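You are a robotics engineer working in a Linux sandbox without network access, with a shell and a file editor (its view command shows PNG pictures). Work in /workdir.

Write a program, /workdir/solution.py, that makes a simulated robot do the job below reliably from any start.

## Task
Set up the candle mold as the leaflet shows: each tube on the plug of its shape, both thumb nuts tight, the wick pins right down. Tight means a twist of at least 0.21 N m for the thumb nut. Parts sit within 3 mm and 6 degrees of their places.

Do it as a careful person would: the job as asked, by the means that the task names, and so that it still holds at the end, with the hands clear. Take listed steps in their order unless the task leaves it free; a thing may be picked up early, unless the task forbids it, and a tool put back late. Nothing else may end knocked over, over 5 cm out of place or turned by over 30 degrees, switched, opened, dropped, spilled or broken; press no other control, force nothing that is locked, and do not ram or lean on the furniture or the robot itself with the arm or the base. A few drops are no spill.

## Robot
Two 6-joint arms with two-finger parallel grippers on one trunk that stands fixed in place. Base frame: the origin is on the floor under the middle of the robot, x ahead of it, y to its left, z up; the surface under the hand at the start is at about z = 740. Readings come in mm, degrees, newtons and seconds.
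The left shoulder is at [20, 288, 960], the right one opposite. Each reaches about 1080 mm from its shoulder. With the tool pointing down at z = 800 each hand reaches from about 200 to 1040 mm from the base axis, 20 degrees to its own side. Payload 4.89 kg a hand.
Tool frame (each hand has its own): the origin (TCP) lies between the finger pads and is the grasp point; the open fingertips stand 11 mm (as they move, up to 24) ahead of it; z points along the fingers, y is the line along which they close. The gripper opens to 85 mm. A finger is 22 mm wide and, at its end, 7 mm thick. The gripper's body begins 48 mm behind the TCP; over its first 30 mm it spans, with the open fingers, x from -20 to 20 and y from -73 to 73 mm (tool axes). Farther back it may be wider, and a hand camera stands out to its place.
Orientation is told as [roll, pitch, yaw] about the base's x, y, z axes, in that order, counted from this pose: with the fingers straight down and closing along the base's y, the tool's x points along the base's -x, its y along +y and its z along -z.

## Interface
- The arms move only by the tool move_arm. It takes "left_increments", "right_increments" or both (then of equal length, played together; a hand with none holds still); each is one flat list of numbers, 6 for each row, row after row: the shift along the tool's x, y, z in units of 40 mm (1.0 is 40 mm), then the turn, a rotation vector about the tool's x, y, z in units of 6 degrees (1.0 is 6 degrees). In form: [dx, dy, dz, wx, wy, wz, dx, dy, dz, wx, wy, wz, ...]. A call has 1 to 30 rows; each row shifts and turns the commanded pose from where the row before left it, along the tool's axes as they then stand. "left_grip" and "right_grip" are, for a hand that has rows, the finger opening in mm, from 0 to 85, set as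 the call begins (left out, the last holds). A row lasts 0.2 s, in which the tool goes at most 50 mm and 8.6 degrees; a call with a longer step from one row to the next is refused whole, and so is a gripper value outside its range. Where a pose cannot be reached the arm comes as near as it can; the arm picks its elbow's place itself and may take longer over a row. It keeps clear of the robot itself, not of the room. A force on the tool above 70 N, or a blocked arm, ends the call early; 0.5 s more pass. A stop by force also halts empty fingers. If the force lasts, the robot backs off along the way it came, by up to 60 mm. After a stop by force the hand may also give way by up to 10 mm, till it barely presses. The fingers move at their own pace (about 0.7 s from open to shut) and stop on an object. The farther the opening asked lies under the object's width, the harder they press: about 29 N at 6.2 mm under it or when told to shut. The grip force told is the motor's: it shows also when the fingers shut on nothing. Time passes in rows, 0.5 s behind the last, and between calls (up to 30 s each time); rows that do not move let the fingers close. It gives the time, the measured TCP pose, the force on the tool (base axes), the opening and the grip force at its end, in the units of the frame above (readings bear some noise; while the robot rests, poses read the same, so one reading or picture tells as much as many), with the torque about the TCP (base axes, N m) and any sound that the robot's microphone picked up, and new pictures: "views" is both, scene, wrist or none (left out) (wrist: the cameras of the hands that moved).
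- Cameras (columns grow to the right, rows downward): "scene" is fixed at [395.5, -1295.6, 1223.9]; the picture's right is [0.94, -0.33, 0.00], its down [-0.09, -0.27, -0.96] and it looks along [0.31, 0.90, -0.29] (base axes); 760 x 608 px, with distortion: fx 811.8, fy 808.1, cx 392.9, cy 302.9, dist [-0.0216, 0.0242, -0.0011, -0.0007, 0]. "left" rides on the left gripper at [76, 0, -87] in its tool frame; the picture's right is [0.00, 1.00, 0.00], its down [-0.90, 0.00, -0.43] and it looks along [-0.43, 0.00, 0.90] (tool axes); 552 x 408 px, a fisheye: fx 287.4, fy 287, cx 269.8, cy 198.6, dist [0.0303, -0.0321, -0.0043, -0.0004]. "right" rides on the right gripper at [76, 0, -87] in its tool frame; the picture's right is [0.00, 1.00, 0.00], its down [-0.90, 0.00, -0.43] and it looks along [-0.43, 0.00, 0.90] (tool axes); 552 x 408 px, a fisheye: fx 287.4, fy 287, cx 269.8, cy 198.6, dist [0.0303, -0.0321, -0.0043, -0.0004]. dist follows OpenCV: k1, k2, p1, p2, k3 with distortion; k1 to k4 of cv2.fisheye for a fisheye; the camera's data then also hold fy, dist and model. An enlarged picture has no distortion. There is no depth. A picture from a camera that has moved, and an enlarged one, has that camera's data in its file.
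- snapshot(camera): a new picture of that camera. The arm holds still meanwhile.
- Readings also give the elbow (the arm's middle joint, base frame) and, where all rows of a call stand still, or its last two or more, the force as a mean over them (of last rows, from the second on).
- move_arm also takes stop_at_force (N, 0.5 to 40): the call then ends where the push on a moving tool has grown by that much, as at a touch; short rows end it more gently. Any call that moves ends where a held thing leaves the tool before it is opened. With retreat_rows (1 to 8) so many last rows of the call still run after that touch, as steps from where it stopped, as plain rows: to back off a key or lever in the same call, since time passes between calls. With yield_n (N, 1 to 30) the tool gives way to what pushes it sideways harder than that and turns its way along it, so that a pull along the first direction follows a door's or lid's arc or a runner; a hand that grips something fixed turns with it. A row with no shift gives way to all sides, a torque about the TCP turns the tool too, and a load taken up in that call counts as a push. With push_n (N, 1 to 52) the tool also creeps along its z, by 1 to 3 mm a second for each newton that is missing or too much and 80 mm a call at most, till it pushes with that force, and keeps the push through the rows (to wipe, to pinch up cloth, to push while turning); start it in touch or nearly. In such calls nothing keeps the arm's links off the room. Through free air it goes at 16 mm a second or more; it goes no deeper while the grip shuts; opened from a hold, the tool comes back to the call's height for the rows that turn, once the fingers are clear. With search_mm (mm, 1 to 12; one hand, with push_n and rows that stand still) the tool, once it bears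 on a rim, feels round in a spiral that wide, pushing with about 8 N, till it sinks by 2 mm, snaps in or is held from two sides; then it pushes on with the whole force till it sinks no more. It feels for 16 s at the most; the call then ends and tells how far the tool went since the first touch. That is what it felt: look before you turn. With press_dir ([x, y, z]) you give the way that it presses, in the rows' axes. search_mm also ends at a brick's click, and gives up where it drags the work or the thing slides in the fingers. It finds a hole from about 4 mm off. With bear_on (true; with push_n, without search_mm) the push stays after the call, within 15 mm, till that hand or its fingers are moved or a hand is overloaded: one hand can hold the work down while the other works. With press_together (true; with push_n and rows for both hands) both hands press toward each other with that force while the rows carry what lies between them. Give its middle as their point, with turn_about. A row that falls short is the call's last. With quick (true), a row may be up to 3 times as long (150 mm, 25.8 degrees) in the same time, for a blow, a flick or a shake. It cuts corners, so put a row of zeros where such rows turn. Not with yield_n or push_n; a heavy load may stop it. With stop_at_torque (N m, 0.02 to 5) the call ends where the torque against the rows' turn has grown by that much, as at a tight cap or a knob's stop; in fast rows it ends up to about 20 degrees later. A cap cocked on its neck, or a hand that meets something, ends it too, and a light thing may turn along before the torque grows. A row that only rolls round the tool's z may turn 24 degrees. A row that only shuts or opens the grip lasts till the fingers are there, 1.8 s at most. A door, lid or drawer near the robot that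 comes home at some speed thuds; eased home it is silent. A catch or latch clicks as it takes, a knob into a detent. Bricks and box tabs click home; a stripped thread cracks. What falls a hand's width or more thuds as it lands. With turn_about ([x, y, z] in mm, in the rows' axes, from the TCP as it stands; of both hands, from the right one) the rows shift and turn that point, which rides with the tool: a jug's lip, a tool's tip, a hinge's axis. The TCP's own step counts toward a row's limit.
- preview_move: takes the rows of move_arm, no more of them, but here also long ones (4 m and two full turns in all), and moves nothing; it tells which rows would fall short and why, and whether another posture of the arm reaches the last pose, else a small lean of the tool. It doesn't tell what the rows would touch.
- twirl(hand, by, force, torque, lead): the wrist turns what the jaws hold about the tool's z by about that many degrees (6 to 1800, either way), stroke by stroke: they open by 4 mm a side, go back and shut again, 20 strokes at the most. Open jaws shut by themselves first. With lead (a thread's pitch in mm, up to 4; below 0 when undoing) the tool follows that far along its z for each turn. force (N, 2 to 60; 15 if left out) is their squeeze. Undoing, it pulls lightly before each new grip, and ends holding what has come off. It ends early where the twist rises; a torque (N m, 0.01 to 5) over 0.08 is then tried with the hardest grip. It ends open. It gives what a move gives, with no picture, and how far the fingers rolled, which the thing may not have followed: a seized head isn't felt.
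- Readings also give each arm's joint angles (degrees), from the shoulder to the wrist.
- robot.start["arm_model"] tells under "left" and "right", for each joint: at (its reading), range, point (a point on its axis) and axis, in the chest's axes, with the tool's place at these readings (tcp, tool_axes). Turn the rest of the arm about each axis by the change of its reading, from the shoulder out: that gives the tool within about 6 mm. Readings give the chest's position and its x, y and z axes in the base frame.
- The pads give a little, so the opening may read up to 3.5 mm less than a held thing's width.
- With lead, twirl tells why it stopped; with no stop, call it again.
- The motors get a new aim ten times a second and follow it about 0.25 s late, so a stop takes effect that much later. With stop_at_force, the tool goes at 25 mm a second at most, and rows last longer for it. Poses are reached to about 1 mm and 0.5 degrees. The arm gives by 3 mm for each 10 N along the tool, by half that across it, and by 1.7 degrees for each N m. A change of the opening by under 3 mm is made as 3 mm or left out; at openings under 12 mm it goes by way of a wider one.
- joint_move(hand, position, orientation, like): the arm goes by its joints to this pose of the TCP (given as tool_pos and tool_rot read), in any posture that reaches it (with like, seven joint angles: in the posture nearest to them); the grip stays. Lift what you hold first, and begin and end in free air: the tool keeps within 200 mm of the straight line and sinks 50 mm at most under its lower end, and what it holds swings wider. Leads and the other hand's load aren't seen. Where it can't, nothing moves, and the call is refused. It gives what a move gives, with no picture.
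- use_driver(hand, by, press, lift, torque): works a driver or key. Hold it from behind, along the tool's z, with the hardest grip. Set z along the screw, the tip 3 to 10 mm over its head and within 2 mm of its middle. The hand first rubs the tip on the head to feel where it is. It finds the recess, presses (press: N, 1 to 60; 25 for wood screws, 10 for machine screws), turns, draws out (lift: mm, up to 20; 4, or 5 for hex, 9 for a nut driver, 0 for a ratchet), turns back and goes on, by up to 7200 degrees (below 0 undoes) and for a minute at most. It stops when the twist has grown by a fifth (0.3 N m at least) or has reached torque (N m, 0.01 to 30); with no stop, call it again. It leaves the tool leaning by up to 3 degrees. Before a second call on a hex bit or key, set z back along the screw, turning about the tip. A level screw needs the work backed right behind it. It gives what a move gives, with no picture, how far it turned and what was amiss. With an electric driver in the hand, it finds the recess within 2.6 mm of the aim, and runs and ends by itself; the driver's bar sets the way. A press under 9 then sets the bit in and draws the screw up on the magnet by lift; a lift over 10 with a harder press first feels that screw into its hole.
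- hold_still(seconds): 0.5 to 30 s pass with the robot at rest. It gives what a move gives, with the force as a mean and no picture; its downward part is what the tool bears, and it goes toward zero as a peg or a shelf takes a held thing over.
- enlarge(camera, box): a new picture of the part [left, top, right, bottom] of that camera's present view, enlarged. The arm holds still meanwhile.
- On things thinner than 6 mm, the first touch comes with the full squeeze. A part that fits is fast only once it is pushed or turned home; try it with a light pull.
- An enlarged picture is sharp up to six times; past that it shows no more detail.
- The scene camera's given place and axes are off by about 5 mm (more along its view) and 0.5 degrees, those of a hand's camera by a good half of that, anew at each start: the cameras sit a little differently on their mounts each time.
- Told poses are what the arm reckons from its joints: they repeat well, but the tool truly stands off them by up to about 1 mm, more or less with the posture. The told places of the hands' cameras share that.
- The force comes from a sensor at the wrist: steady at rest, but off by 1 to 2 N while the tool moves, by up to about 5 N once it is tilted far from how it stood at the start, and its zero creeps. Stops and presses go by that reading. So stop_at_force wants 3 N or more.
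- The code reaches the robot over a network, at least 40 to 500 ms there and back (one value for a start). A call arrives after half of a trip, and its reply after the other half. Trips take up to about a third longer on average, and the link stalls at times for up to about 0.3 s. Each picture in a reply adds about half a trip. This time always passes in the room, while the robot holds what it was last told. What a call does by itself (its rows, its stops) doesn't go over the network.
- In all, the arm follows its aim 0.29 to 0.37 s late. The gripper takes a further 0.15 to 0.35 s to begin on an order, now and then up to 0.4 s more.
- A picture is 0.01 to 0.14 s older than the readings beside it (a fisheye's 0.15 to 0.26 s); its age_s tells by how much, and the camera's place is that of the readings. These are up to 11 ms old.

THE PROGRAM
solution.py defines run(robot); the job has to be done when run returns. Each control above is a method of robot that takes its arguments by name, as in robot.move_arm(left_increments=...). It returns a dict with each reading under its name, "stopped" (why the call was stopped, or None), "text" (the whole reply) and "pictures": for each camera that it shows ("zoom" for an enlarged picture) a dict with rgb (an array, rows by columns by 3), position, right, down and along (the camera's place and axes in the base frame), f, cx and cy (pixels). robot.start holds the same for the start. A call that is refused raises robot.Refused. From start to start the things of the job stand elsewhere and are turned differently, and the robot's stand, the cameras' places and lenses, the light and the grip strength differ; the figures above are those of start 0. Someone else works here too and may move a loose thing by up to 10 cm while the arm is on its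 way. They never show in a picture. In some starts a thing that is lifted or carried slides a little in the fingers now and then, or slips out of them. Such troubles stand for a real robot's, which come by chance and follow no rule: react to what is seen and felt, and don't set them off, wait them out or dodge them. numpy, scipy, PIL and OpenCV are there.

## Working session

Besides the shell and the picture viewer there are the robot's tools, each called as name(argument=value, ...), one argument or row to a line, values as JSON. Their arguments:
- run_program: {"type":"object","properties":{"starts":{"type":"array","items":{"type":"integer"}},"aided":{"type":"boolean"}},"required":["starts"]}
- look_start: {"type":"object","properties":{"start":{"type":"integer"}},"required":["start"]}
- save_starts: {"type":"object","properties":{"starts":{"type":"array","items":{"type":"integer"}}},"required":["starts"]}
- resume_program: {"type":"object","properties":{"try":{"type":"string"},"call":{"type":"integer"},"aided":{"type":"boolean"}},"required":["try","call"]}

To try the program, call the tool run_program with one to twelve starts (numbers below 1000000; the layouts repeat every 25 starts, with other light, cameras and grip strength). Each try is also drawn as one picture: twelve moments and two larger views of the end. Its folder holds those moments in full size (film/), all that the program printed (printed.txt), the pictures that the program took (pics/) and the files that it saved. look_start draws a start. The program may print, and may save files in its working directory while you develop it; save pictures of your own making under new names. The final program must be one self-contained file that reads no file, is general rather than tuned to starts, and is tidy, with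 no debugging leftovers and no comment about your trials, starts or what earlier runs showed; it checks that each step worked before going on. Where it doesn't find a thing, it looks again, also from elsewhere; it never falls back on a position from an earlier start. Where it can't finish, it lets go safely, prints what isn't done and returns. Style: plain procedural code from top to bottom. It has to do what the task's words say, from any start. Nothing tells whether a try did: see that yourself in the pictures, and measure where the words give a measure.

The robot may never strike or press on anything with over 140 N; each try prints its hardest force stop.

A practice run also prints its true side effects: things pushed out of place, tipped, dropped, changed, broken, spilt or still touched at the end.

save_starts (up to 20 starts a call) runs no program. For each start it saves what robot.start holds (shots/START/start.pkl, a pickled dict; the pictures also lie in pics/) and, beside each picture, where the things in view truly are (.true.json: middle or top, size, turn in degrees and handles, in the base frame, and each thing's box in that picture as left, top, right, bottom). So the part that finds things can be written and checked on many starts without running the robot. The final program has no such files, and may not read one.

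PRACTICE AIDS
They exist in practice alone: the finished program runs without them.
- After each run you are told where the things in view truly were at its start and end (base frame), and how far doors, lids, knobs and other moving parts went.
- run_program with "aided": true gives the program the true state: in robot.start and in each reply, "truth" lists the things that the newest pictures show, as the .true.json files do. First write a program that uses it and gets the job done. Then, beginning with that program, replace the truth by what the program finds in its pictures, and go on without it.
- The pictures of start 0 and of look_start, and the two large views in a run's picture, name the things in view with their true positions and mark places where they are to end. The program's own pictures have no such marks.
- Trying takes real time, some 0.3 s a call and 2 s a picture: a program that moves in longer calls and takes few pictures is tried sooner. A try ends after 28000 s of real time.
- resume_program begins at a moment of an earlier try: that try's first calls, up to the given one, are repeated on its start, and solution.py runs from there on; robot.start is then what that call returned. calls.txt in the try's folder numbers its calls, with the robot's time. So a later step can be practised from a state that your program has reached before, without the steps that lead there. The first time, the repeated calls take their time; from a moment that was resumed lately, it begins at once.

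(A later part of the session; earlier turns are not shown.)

View /workdir/v/s.jpg

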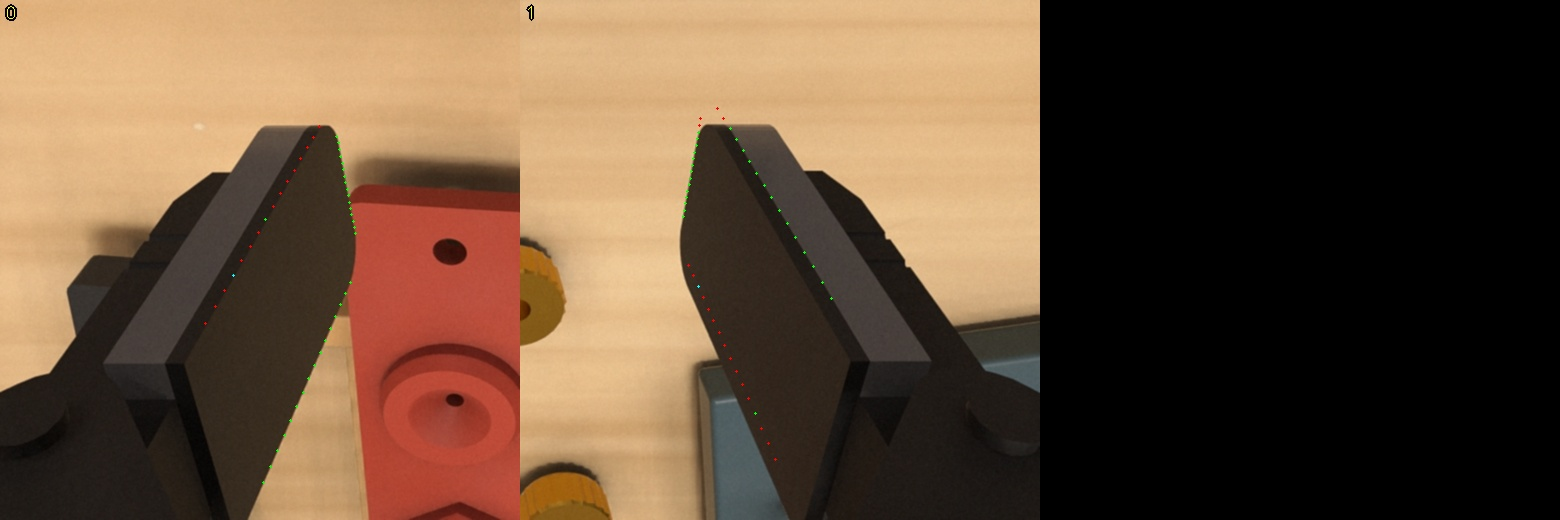

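```bash
cd /workdir; ls; wc -l src/*.py dev/*.py; cat src/10_head.py src/20_geom.py src/30_parts.py
```

```text
dev
mont.py
pics
runs
shots
show.py
solution.py
src
start0
v
   16 src/10_head.py
   86 src/20_geom.py
  128 src/30_parts.py
  219 src/40_vision.py
  167 src/50_arm.py
  128 src/60_look.py
  112 src/70_plan.py
   78 src/80_job.py
    7 dev/build.py
   21 dev/data.py
   51 dev/dbg.py
   23 dev/draw.py
    9 dev/e1.py
  145 dev/fit0.py
   20 dev/fit1.py
   11 dev/fit2.py
   12 dev/g.py
   31 dev/rect.py
   15 dev/sheet.py
   16 dev/t_cand.py
   16 dev/t_rec.py
   53 dev/x0.py
 1364 total
"""Set up the pillar candle mold: seal, three tubes, clamp bar, two thumb nuts, three wick pins.

Every part is found in the hand cameras' pictures, measured again once it is in the fingers, and
put in place with guarded moves.  Lengths are in mm, angles in degrees, poses are 4 x 4 matrices.
A part's frame has its origin in the middle of its underside and z along its axis.
"""
from types import SimpleNamespace

import cv2
import numpy as np
from numpy.linalg import inv, norm
from scipy.spatial.transform import Rotation

TABLE = 740.0
HANDS = ("right", "left")


# ---------------------------------------------------------------- geometry

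def frame(shift=(0, 0, 0), turn=(0, 0, 0)):
    """The pose with this position and this rotation vector."""
    pose = np.eye(4)
    pose[:3, :3] = cv2.Rodrigues(np.radians(np.asarray(turn, float)))[0]
    pose[:3, 3] = shift
    return pose


def turn_of(pose):
    return Rotation.from_matrix(pose[:3, :3]).as_rotvec(degrees=True)


def apply(pose, points):
    return np.asarray(points, float) @ pose[:3, :3].T + pose[:3, 3]


def unit(vectors):
    return vectors / (norm(vectors, axis=-1, keepdims=True) + 1e-12)


def standing(x, y, z, yaw=0.0):
    return frame((x, y, z), (0, 0, yaw))


def pointing_down(x, y, z, yaw=0.0):
    return standing(x, y, z, yaw) @ frame(turn=(0, 180, 0))


def raised(pose, height):
    return frame((0, 0, height)) @ pose


def yaw_of(pose):
    return np.degrees(np.arctan2(pose[1, 0], pose[0, 0]))


def lean_of(pose):
    """The angle between a frame's z axis and the vertical line."""
    return np.degrees(np.arccos(min(1.0, abs(pose[2, 2]))))


def wrap(angle):
    return (angle + 180) % 360 - 180


def box(pose, low, high):
    """A solid block: its middle's pose and its half sizes."""
    low, high = np.asarray(low, float), np.asarray(high, float)
    return pose @ frame((low + high) / 2), (high - low) / 2


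def distance_to(block, points):
    """Signed distance of points from a block."""
    beyond = np.abs(apply(inv(block[0]), points)) - block[1]
    return norm(np.maximum(beyond, 0), axis=-1) + np.minimum(beyond.max(axis=-1), 0)


def hidden_by(blocks, eye, points):
    hidden = np.zeros(len(points), bool)
    for pose, half in blocks:
        local = inv(pose)
        start = apply(local, eye)
        ray = apply(local, points) - start + 1e-9
        a, b = (-half - start) / ray, (half - start) / ray
        enter, leave = np.minimum(a, b).max(axis=1), np.maximum(a, b).min(axis=1)
        hidden |= (enter < leave) & (enter < 1) & (leave > 0)
    return hidden


def fingertip(gap):
    """How far the fingertips stand ahead of the TCP."""
    return float(np.interp(gap, (0, 15, 29, 50, 58, 70, 85), (24, 24.2, 23.7, 21.2, 19.5, 16.3, 11)))


def gripper_blocks(tool, gap):
    """The parts of the gripper that can stand in the hand camera's view."""
    half, tip = gap / 2, fingertip(gap)
    blocks = [box(tool, (-22, -70, -120), (22, 70, -44))]
    for side in (tool, tool @ frame(turn=(0, 0, 180))):
        blocks.append(box(side, (-12.5, half - 1, -60), (12.5, half + 15, tip + 1.5)))
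        blocks.append(box(side, (-22, half - 12, -90), (22, half + 38, tip - 35)))
    return blocks


# ---------------------------------------------------------------- the parts

STUD_X, STUD_TOP, BASE_TOP = 125.0, 131.0, 16.0
SEAL_PLATE, SEAL_TOP = 7.0, 16.0
TUBE_HEIGHT, BAR_HEIGHT, NUT_HEIGHT, PIN_LENGTH, PIN_HEAD = 75.0, 12.0, 16.0, 112.0, 21.0
PLUG_X = {"round": -70.0, "hex": 0.0, "square": 70.0}
SIDES = {"round": 0, "hex": 6, "square": 4}
TUBES = tuple(PLUG_X)

# Colour steps from the inside of an edge to its outside; only their sign is used.
ANY, LIGHT, DARK = (0, 0, 0), (1, 1, 1), (-1, -1, -1)
RED, BLUE, GREY, BRASS = (1, -1.25, 0), (-1, 0, 1.3), (-0.5, 0.3, 1), (0.65, 0, -1)
UP = np.array([0.0, 0.0, 1.0])


def rim(sides, apothem, x, z, count):
    """Points round a level circle or polygon, with their directions along and outward."""
    if sides:
        angle = np.repeat(np.arange(sides), count // sides) * 2 * np.pi / sides + np.pi / 2
        along = np.tile(np.linspace(-0.85, 0.85, count // sides), sides) * np.tan(np.pi / sides)
    else:
        angle, along = np.arange(count) * 2 * np.pi / count, np.zeros(count)
    outward = np.stack([np.cos(angle), np.sin(angle), 0 * angle], axis=1)
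    tangent = np.cross(UP, outward)
    return apothem * (outward + along[:, None] * tangent) + (x, 0, z), tangent, outward


def facing(edge, eye, toward=True):
    """The stretch of a rim whose wall faces the eye, or faces away from it."""
    keep = (np.sum((eye - edge[0]) * edge[2], axis=1) > 0) == toward
    return tuple(column[keep] for column in edge)


def flanks(sides, apothem, x, low, high, eye, count):
    """The two upright lines that bound a rod or a prism as the eye sees it."""
    offset = eye[:2] - (x, 0)
    bearing, distance = np.arctan2(offset[1], offset[0]), norm(offset)
    radius = apothem / np.cos(np.pi / sides) if sides else apothem
    if distance < radius * 1.2:
        return np.zeros((3, 0, 3))
    angle = bearing + np.array([-1, 1]) * np.arccos(radius / distance)
    if sides:
        corners = (np.arange(sides) + 0.5) * 2 * np.pi / sides + np.pi / 2
        spread = np.sin(corners - bearing) / (distance - radius * np.cos(corners - bearing))
        angle = corners[[spread.argmin(), spread.argmax()]]
    angle = np.repeat(angle, count)
    outward = np.stack([np.cos(angle), np.sin(angle), 0 * angle], axis=1)
    height = np.tile(np.linspace(low, high, count), 2)
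    return radius * outward + (x, 0, 0) + height[:, None] * UP, np.tile(UP, (2 * count, 1)), outward


def line(start, end, outward, count=16):
    points = np.linspace(start, end, count)
    return points, np.tile(unit(points[-1] - points[0]), (count, 1)), np.tile(outward, (count, 1))


def plate(length, width, corner, low, high, eye):
    """The silhouette of a flat oblong plate."""
    edges = []
    for outward, away, half in (((1, 0, 0), length, width), ((-1, 0, 0), length, width),
                                ((0, 1, 0), width, length), ((0, -1, 0), width, length)):
        outward, away, half = np.array(outward, float), away / 2, half / 2 - corner - 1
        tangent = np.cross(UP, outward)
        along = np.linspace(-half, half, int(10 + half / 3))[:, None]
        points = outward * away + along * tangent + UP * (low if eye @ outward > away else high)
        edges.append((points, tangent + 0 * along, outward + 0 * along))
    return tuple(np.vstack(column) for column in zip(*edges))


def outline(kind, eye):
    """A part's visible edges in its own frame: points, tangents, outward directions, colour steps."""
    if kind == "base":
        edges = [(plate(299.4, 99.4, 3, 1, BASE_TOP, eye), BLUE)]
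        for x in (-STUD_X, STUD_X):
            edges.append((rim(0, 3.0, x, STUD_TOP, 20), ANY))
            edges.append((flanks(0, 4.0, x, STUD_TOP - 20, STUD_TOP - 3, eye, 10), ANY))
    elif kind == "open pads":
        edges = []
        for y in (-42.6, 42.6):
            edges.append((line((-11, y, -20), (-11, y, 7), (-1, 0, 0)), DARK))
            edges.append((line((-7, y, 11), (7, y, 11), (0, 0, 1)), DARK))
            edges.append((line((11, y, -22), (11, y, 7), (1, 0, 0)), DARK))
    elif kind == "seal":
        edges = [(plate(280, 58, 6, 0, SEAL_PLATE, eye), RED)]
        edges += [(rim(0, 4.6, x, SEAL_PLATE, 16), ANY) for x in (-STUD_X, STUD_X)]
        for tube, x in PLUG_X.items():
            edges.append((rim(SIDES[tube], 19.0, x, SEAL_TOP, 48), LIGHT))
            edges.append((rim(SIDES[tube], 12.0, x, SEAL_TOP, 36), DARK))
    elif kind == "bar":
        edges = [(plate(280, 24, 3, 0, BAR_HEIGHT, eye), DARK)]
        edges += [(rim(0, 4.6, x, BAR_HEIGHT, 20), ANY) for x in (-STUD_X, STUD_X)]
        edges += [(rim(0, 2.7, x, BAR_HEIGHT, 16), ANY) for x in PLUG_X.values()]
    elif kind == "nut":
        edges = [(rim(0, 14.1, 0, NUT_HEIGHT, 48), ANY), (rim(0, 4.3, 0, NUT_HEIGHT, 24), ANY),
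                 (facing(rim(0, 14.3, 0, 0, 48), eye), BRASS)]
    elif kind == "pin":
        neck = PIN_LENGTH - PIN_HEAD
        edges = [(facing(rim(0, 7.5, 0, PIN_LENGTH - 1.5, 32), eye, False), GREY),
                 (facing(rim(0, 6.0, 0, PIN_LENGTH, 24), eye), LIGHT),
                 (facing(rim(0, 7.5, 0, neck + 1, 32), eye), GREY),
                 (flanks(0, 7.5, 0, neck + 2, PIN_LENGTH - 3, eye, 8), GREY),
                 (flanks(0, 2.0, 0, 34, neck - 20, eye, 12), ANY)]
    else:
        sides = SIDES[kind]
        edges = [(rim(sides, 25.0, 0, TUBE_HEIGHT, 72), ANY),
                 (rim(sides, 22.5, 0, TUBE_HEIGHT, 72), np.negative(GREY)),
                 (flanks(sides, 25.0, 0, 3, TUBE_HEIGHT - 6, eye, 10), ANY),
                 (facing(rim(sides, 25.0, 0, 0, 36), eye), ANY)]
    columns = [np.vstack([edge[i] for edge, _ in edges]) for i in range(3)]
    return (*columns, np.vstack([np.tile(step, (len(edge[0]), 1)) for edge, step in edges]))


def solids(kind, pose):
    """Blocks that enclose a part."""
    if kind == "base":
        return [box(pose, (-150, -50, 0), (150, 50, BASE_TOP))] + [
            box(pose, (x - 4, -4, 0), (x + 4, 4, STUD_TOP)) for x in (-STUD_X, STUD_X)]
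    if kind == "seal":
        return [box(pose, (-140, -29, 0), (140, 29, SEAL_PLATE)),
                box(pose, (-92, -22, 0), (92, 22, SEAL_TOP))]
    if kind == "pin":
        return [box(pose, (-2, -2, 0), (2, 2, PIN_LENGTH)),
                box(pose, (-7.5, -7.5, PIN_LENGTH - PIN_HEAD), (7.5, 7.5, PIN_LENGTH))]
    x, y, z = {"bar": (140, 12, BAR_HEIGHT), "nut": (14, 14, NUT_HEIGHT),
               "hex": (28, 25, TUBE_HEIGHT)}.get(kind, (25, 25, TUBE_HEIGHT))
    return [box(pose, (-x, -y, 0), (x, y, z))]
```

```bash
cd /workdir; cat src/40_vision.py src/50_arm.py
```

```text
# ---------------------------------------------------------------- pictures

PLACES = 16


def make_view(picture, tool, gap, mount):
    """A picture with all that is needed to project into it.  mount corrects the camera's told place."""
    told = np.eye(4)
    left, _, right = np.linalg.svd(np.array([picture[axis] for axis in ("right", "down", "along")]).T)
    told[:3, :3], told[:3, 3] = left @ right, picture["position"]
    return SimpleNamespace(
        image=cv2.GaussianBlur(np.asarray(picture["rgb"], np.float32), (0, 0), 0.6),
        camera=tool @ mount @ inv(tool) @ told, tool=tool, screens=gripper_blocks(tool, gap),
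        focal=np.array([picture["f"], picture.get("fy", picture["f"])]),
        centre=np.array([picture["cx"], picture["cy"]]) - 0.5,
        fisheye=picture["dist"] if picture.get("model") == "fisheye" else None)


def remounted(view, mount):
    """The same view with a further correction of the camera's place on the hand."""
    view = SimpleNamespace(**vars(view))
    view.camera = view.tool @ mount @ inv(view.tool) @ view.camera
    return view


def project(view, points):
    """Pixels of points; those far off the camera's axis land outside the picture."""
    local = apply(inv(view.camera), points)
    radius = np.hypot(local[..., 0], local[..., 1]) + 1e-9
    angle = np.arctan2(radius, local[..., 2])
    if view.fisheye is None:
        spread = np.tan(np.minimum(angle, 1.5))
    else:
        spread = angle * (1 + sum(k * angle ** (2 * i + 2) for i, k in enumerate(view.fisheye)))
    spread = np.where(angle < 0.95, spread, 10.0)
    return view.centre + view.focal * local[..., :2] * (spread / radius)[..., None]


def in_sight(view, points, margin=2, screens=()):
    pixels = project(view, points)
    inside = np.all((pixels > margin) & (pixels < np.array(view.image.shape[1::-1]) - 1 - margin), axis=1)
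    inside[inside] = ~hidden_by([*view.screens, *screens], view.camera[:3, 3], points[inside])
    return inside


def sample(image, pixels):
    pixels = pixels.astype(np.float32)
    return cv2.remap(image, pixels[..., 0], pixels[..., 1], cv2.INTER_LINEAR, borderMode=cv2.BORDER_REPLICATE)


def find_edges(view, kind, pose, reach, screens):
    """Search across each visible edge point of a part for steps of colour in the picture.

    Row by row the result tells how clear a step there is at each of evenly spaced places, and
    exactly how far off it lies, in mm across the line of sight.
    """
    eye = view.camera[:3, 3]
    points, tangent, outward, colour = outline(kind, apply(inv(pose), eye))
    points, tangent, outward = apply(pose, points), tangent @ pose[:3, :3].T, outward @ pose[:3, :3].T
    seen = in_sight(view, points, 4, screens)
    if not seen.any():
        return None
    points, tangent, outward, colour = (column[seen] for column in (points, tangent, outward, colour))
    grain = norm(points - eye, axis=1) / view.focal[0]
    pitch = np.maximum(grain / 2, reach / PLACES)
    across = unit(np.cross(points - eye, tangent))
    across *= np.sign(np.sum(across * outward, axis=1))[:, None]
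    origin = project(view, points)
    sideways = project(view, points + across * pitch[:, None]) - origin
    lengthways = unit(project(view, points + tangent * grain[:, None]) - origin)
    line = origin[:, None] + np.arange(-PLACES - 3, PLACES + 4)[:, None] * sideways[:, None]
    strips = np.array([sample(view.image, line + shift * lengthways[:, None]) for shift in (-2, -1, 0, 1, 2)])
    profile = strips.mean(axis=0)
    change = profile[:, :-4] - profile[:, 4:]
    strength = norm(change, axis=2)
    before, middle, after = strength[:, :-2], strength[:, 1:-1], strength[:, 2:]
    peak = (middle >= before) & (middle > after) & (np.einsum("ijk,ik->ij", change[:, 1:-1], colour) >= 0)
    slant = norm(strips[0] - strips[-1], axis=2)[:, 3:-3]
    clarity = peak * np.sqrt(np.clip((middle - 3 - 0.7 * slant) / 20, 0, 1))
    vertex = 0.5 * (before - after) / np.minimum(before - 2 * middle + after, -1e-6)
    offset = (np.arange(-PLACES, PLACES + 1) + np.clip(vertex, -0.5, 0.5)) * pitch[:, None]
    return SimpleNamespace(points=points, across=across, grain=grain, pitch=pitch, offset=offset,
                           clarity=clarity * (0.6 + 0.4 * np.minimum(middle / 80, 1)))


def motion_terms(edges, about):
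    """How the edge points move across the line of sight as the part shifts along and turns about a frame's axes."""
    turning = np.radians(np.cross(edges.points - about[:3, 3], edges.across))
    return np.hstack([edges.across @ about[:3, :3], turning @ about[:3, :3]])


def best_jump(terms, clarity, pitch, spread):
    """Of many small moves of a part, the one that puts most of its edge points on steps of colour."""
    merit = cv2.GaussianBlur(cv2.dilate(clarity, np.ones((1, 3))), (7, 1), 1.5)
    merit = np.pad(merit, ((0, 0), (1, 1)))
    random, best = np.random.default_rng(0), np.zeros(len(spread))
    for scale in (1.0, 0.4, 0.15):
        jumps = np.vstack([best, best + random.uniform(-1, 1, (1200, len(spread))) * spread * scale])
        places = np.clip(np.rint(jumps @ terms.T / pitch).astype(int) + PLACES + 1, 0, 2 * PLACES + 2)
        best = jumps[merit[np.arange(len(terms)), places].sum(axis=1).argmax()]
    return best


def fit(kind, guess, views, slack, reach, about=None, screens=(), mount_slack=None):
    """Fit a part's outline to the pictures.

    slack tells how far the guess may be off along and about the axes of the frame `about`, and reach
    how far from the guess an edge is looked for.  With mount_slack the camera's place on the hand is
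    fitted too.  The result holds the pose, the share of the visible outline that was matched, the
    number of matched points and the mount's correction.
    """
    about = guess if about is None else about
    slack = np.concatenate([slack, np.full(6, 1e-6) if mount_slack is None else mount_slack])
    change, pose, mount, matched = np.zeros(12), guess, np.eye(4), np.zeros(1)
    for stage in range(5):
        terms, found = [], []
        for view in views:
            edges = find_edges(remounted(view, mount), kind, pose, reach * 0.5 ** stage, screens)
            if edges is not None:
                found.append(edges)
                terms.append(np.hstack([motion_terms(edges, about), -motion_terms(edges, view.tool)]))
        if not found:
            break
        terms = np.vstack(terms)
        offsets, grain, pitch, clarities = (np.concatenate([vars(edges)[key] for edges in found])
                                            for key in ("offset", "grain", "pitch", "clarity"))
        noise = 0.1 + 0.5 * grain
        step = best_jump(terms, clarities, pitch, slack * 0.4 ** stage) if stage < 2 else np.zeros(12)
        for width in np.geomspace(6 if stage < 3 else 3, 1.5, 8):
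            width = np.maximum(width * pitch, noise)[:, None]
            weights = clarities / (1 + ((offsets - (terms @ step)[:, None]) / width) ** 2) ** 2
            pick = np.arange(len(terms)), weights.argmax(axis=1)
            weighted = terms.T * 0.2 * weights[pick] / noise ** 2
            step = np.linalg.solve(weighted @ terms + np.diag(slack ** -2),
                                   weighted @ offsets[pick] - change / slack ** 2)
        change += step
        pose = about @ frame(change[:3], change[3:6]) @ inv(about) @ guess
        mount = frame(change[6:9], change[9:])
        matched = np.minimum(clarities[pick] / 0.6, 1) * np.exp(-((offsets[pick] - terms @ step) / (1.5 * noise)) ** 2)
    return SimpleNamespace(pose=pose, share=matched.mean(), support=matched.sum(), mount=mount)


# ---------------------------------------------------------------- finding parts on the table

CELL = 2.0
WORK_AREA = np.array([[500.0, -800.0], [1100.0, 460.0]])


def ramp(values, start, end):
    return np.clip((values - start) / (end - start), 0, 1)


def likeness(view, kind):
    """How much each pixel looks like a part, by its colour against the table's."""
    red, green, blue = np.log(view.image + 5).transpose(2, 0, 1)
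    red, blue = red - green, blue - green
    wood = (red > 0.04) & (red < 0.3) & (blue < -0.15) & (blue > -0.45) & (green > 4.5)
    if not wood.any():
        return np.zeros_like(red)
    red, green, blue = (channel - np.median(channel[wood]) for channel in (red, green, blue))
    if kind == "base":
        return ramp(blue - red, 0.35, 0.5)
    if kind == "seal":
        return ramp(red, 0.25, 0.45)
    if kind == "bar":
        return ramp(-green, 0.2, 0.6) * ramp(blue - red, 0.05, 0.2) * ramp(red, -0.25, -0.18)
    if kind == "nut":
        glare = ramp(green, 0.12, 0.25) * ramp(-red, 0.03, 0.1) * ramp(blue, 0.1, 0)
        return np.maximum(ramp(-blue, 0.15, 0.45), glare)
    if kind == "pin":
        return ramp(blue - red, 0.08, 0.22) * ramp(green, -0.35, -0.1)
    return ramp(-green, 0.1, 0.9) * ramp(abs(blue - red), 0.5, 0.3)


def plan_view(views, kind, height, area):
    """The views' likeness to a part, merged on a level plane."""
    grid = np.stack(np.meshgrid(np.arange(*area[:, 0], CELL), np.arange(*area[:, 1], CELL), [height]), -1)
    grid = grid[:, :, 0]
    total, weights = 0.0, 1e-3
    for view in views:
        steepness = unit(view.camera[:3, 3] - grid)[..., 2] ** 4
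        weight = steepness * in_sight(view, grid.reshape(-1, 3)).reshape(steepness.shape)
        total = total + weight * sample(likeness(view, kind), project(view, grid))
        weights = weights + weight
    return (total / weights).astype(np.float32)


def footprint(length, width, yaw):
    """A filter that answers to an oblong (or, with no length, round) patch with a free border."""
    reach = np.ceil((np.hypot(length, width) / 2 + 10) / CELL)
    x, y = np.meshgrid(*[np.arange(-reach, reach + 1) * CELL] * 2)
    cos, sin = np.cos(np.radians(yaw)), np.sin(np.radians(yaw))
    beyond = np.hypot(x, y) - width / 2
    if length:
        beyond = np.maximum(abs(x * cos + y * sin) - length / 2, abs(y * cos - x * sin) - width / 2)
    inner, border = beyond < 0, (beyond > 3) & (beyond < 10)
    return (inner / inner.sum() - border / border.sum()).astype(np.float32)


def candidates(views, kind, area, count):
    """Rough poses of the patches that look most like a part standing on the table."""
    length, width, top, foot = {"base": (300, 100, 12, 0), "seal": (280, 58, 15, 9), "bar": (280, 26, 18, 9),
                                "nut": (0, 28, 12, 0), "pin": (0, 15, 110, 6)}.get(kind, (0, 46, 75, 0))
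    plan = plan_view(views, kind, TABLE + top, area)
    yaws = np.arange(0, 180, 3) if length else [0]
    scores = np.array([cv2.filter2D(plan, -1, footprint(length, width, yaw), borderType=cv2.BORDER_CONSTANT)
                       for yaw in yaws])
    best, poses = scores.max(axis=0), []
    if kind == "pin" or kind in TUBES:
        leaflet = cv2.blur(plan if kind == "pin" else plan_view(views, "pin", TABLE + top, area), (41, 41)) > 0.45
        best[leaflet] = 0
    while len(poses) < count and best.max() > 0.12:
        row, column = np.unravel_index(best.argmax(), best.shape)
        x, y = area[0] + CELL * np.array([column, row])
        poses.append(standing(x, y, TABLE + foot, yaws[scores[:, row, column].argmax()]))
        cv2.circle(best, (int(column), int(row)), int((width * 0.6 + 12) / CELL), 0, -1)
    return poses


# ---------------------------------------------------------------- moving the arms

state = SimpleNamespace()


class Trouble(Exception):
    """A step went otherwise than planned."""


def call(control, **arguments):
    reply = getattr(state.robot, control)(**arguments)
    state.readings.update(reply)
    return reply


def tool_of(hand):
    pose = frame(state.readings[f"{hand}_tool_pos"])
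    pose[:3, :3] = Rotation.from_euler("xyz", state.readings[f"{hand}_tool_rot"], degrees=True).as_matrix()
    return pose @ frame(turn=(0, 180, 0))


def gap_of(hand):
    return state.readings[f"{hand}_finger_gap"]


def posture(hand, tool):
    """How much reach the arm has to spare at a tool pose, and the angle of its last joint."""
    side = 1 if hand == "left" else -1
    wrist = apply(tool, (0, 0, -242)) - (60, 420 * side, 960)
    radius = max(np.hypot(*wrist[:2]), 140)
    heading = np.arctan2(wrist[1], wrist[0]) + side * np.arcsin(134 / radius)
    across = np.array([-np.sin(heading), np.cos(heading), 0])
    outward = unit(np.cross(tool[:3, 2], across))
    spare = 817 - norm(wrist - 100 * outward + 134 * side * across)
    return spare, np.degrees(np.arctan2(outward @ tool[:3, 1], -outward @ tool[:3, 0]))


def reachable(hand, tool, spare=4):
    left_over, last_joint = posture(hand, tool)
    return left_over > spare and abs(last_joint) < 168 and tool[2, 2] < -0.45


def path_between(hand, start, goal, step, turn):
    """Evenly spaced tool poses along a straight line, spinning the way round that the last joint allows."""
    ends = []
    for pose in (start, goal):
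        axis = np.cross(UP, -pose[:3, 2])
        lean = unit(axis) * np.degrees(np.arctan2(norm(axis), -pose[2, 2]))
        ends.append(np.concatenate([pose[:3, 3], lean, [yaw_of(frame(turn=-lean) @ pose) + 180]]))
    change = ends[1] - ends[0]
    wrist_turn = posture(hand, goal)[1] - posture(hand, start)[1]
    change[6] = wrap(change[6] + wrist_turn) - wrist_turn
    count = int(np.ceil(max(norm(change[:3]) / step, (norm(change[3:6]) + abs(change[6])) / turn, 1)))
    stages = [ends[0] + change * i / count for i in range(count + 1)]
    return [frame(stage[:3], stage[3:6]) @ pointing_down(0, 0, 0, stage[6]) for stage in stages]


def move(hand, *goals, step=40, turn=8, rest=0, grip=None, **options):
    """Take the tool through these poses, and tell why it stopped short, if it did."""
    poses = [tool_of(hand)]
    for goal in goals:
        poses += path_between(hand, poses[-1], goal, step, turn)[1:]
    changes = [inv(before) @ after for before, after in zip(poses, poses[1:])]
    rows = [[*change[:3, 3] / 40, *turn_of(change) / 6] for change in changes] + [[0] * 6] * rest
    if grip is not None:
        options[f"{hand}_grip"] = float(grip)
    for first in range(0, len(rows), 30):
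        options[f"{hand}_increments"] = [float(value) for row in rows[first:first + 30] for value in row]
        stopped = call("move_arm", **options)["stopped"]
        if stopped:
            return stopped
    return None


def snapshot(hand):
    picture = state.robot.snapshot(camera=hand)["pictures"][hand]
    return make_view(picture, tool_of(hand), gap_of(hand), state.mount[hand])


def lens_view(hand, tool, gap):
    """What the hand camera would take in from a tool pose; its image is not a new one."""
    view = SimpleNamespace(**vars(state.lens[hand]))
    view.camera = tool @ state.mount[hand] @ inv(view.tool) @ view.camera
    view.tool, view.screens = tool, gripper_blocks(tool, gap)
    return view


def close_view(hand, points, margin=8.0, screens=()):
    """An enlarged picture of those points that are in sight, with a margin in mm round them."""
    view = lens_view(hand, tool_of(hand), gap_of(hand))
    points = points[in_sight(view, points, 2, screens)]
    if not len(points):
        return snapshot(hand)
    pixels, size = project(view, points), np.array(view.image.shape[1::-1])
    border = margin * view.focal[0] / norm(points - view.camera[:3, 3], axis=1).min()
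    side = np.clip(np.ptp(pixels, axis=0).max() + 2 * border, 92, 300)
    corner = np.clip((pixels.min(axis=0) + pixels.max(axis=0) - side) / 2, 0, size - side)
    picture = state.robot.enlarge(camera=hand, box=[int(v) for v in (*corner, *corner + side)])["pictures"]["zoom"]
    return make_view(picture, tool_of(hand), gap_of(hand), state.mount[hand])


def load_blocks(hand, tool):
    """The blocks of the part in this hand, if there is one, at a tool pose."""
    part = state.held[hand]
    return solids(part.kind, tool @ part.in_hand) if part else []


def aloft(hand, tool):
    """The pose above a tool pose at which hand and load clear everything; it leans outward if need be."""
    outward = unit(tool[:3, 3] * (1, 1, 0) - (60, 420 if hand == "left" else -420, 0))
    for lean in range(0, 35, 4):
        pose = frame(tool[:3, 3], np.cross(outward, UP) * lean) @ frame(-tool[:3, 3]) @ tool
        lowest = min(block[2, 3] - abs(block[2, :3]) @ half
                     for block, half in gripper_blocks(pose, 0) + load_blocks(hand, pose))
        pose = raised(pose, max(0, TABLE + STUD_TOP + 18 - lowest))
        if posture(hand, pose)[0] > 4:
            break
    return pose


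def travel(hand, goal, grip=None):
    """Go up, across and down to a pose, feeling for obstacles on the way down."""
    other = HANDS[hand == "right"]
    if tool_of(other)[0, 3] > 450:
        park(other)
    above = aloft(hand, goal)
    stopped = move(hand, aloft(hand, tool_of(hand)), above, step=25, rest=1, grip=grip)
    if not stopped and norm(above - goal) > 0.01:
        stopped = move(hand, goal, step=10, turn=3, rest=1, stop_at_force=8)
    if stopped:
        raise Trouble(stopped)


def park(hand):
    move(hand, aloft(hand, tool_of(hand)), pointing_down(400, 480 if hand == "left" else -480, 1080))


def set_gap(hand, gap):
    move(hand, grip=gap, rest=1)


def settle(hand, goal, probes):
    """Bring the probes (tool frame) right over their places; the arm only takes steps of 1 mm and 0.5 degrees."""
    for attempt in range(10):
        tool = tool_of(hand)
        miss = apply(goal, probes) - apply(tool, probes)
        askew = abs(turn_of(goal @ inv(tool))).max() > 0.3 + 0.03 * attempt
        if not askew and norm(miss[:, :2], axis=1).max() < 0.4 + 0.05 * attempt and abs(miss[:, 2]).max() < 2:
            return
        stopped = move(hand, goal if askew else frame(miss.mean(axis=0)) @ tool, step=10, turn=3, stop_at_force=8)
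        if stopped:
            raise Trouble(stopped)


def lower(hand, height, force):
    """Go straight down till the TCP is at a height or the hand feels a push, and tell how far it fell short."""
    tool = tool_of(hand)
    move(hand, raised(tool, height - tool[2, 3]), step=10, stop_at_force=force)
    return tool_of(hand)[2, 3] - height


def lift(hand, height):
    stopped = move(hand, raised(tool_of(hand), height), step=8)
    if stopped:
        raise Trouble(stopped)
```

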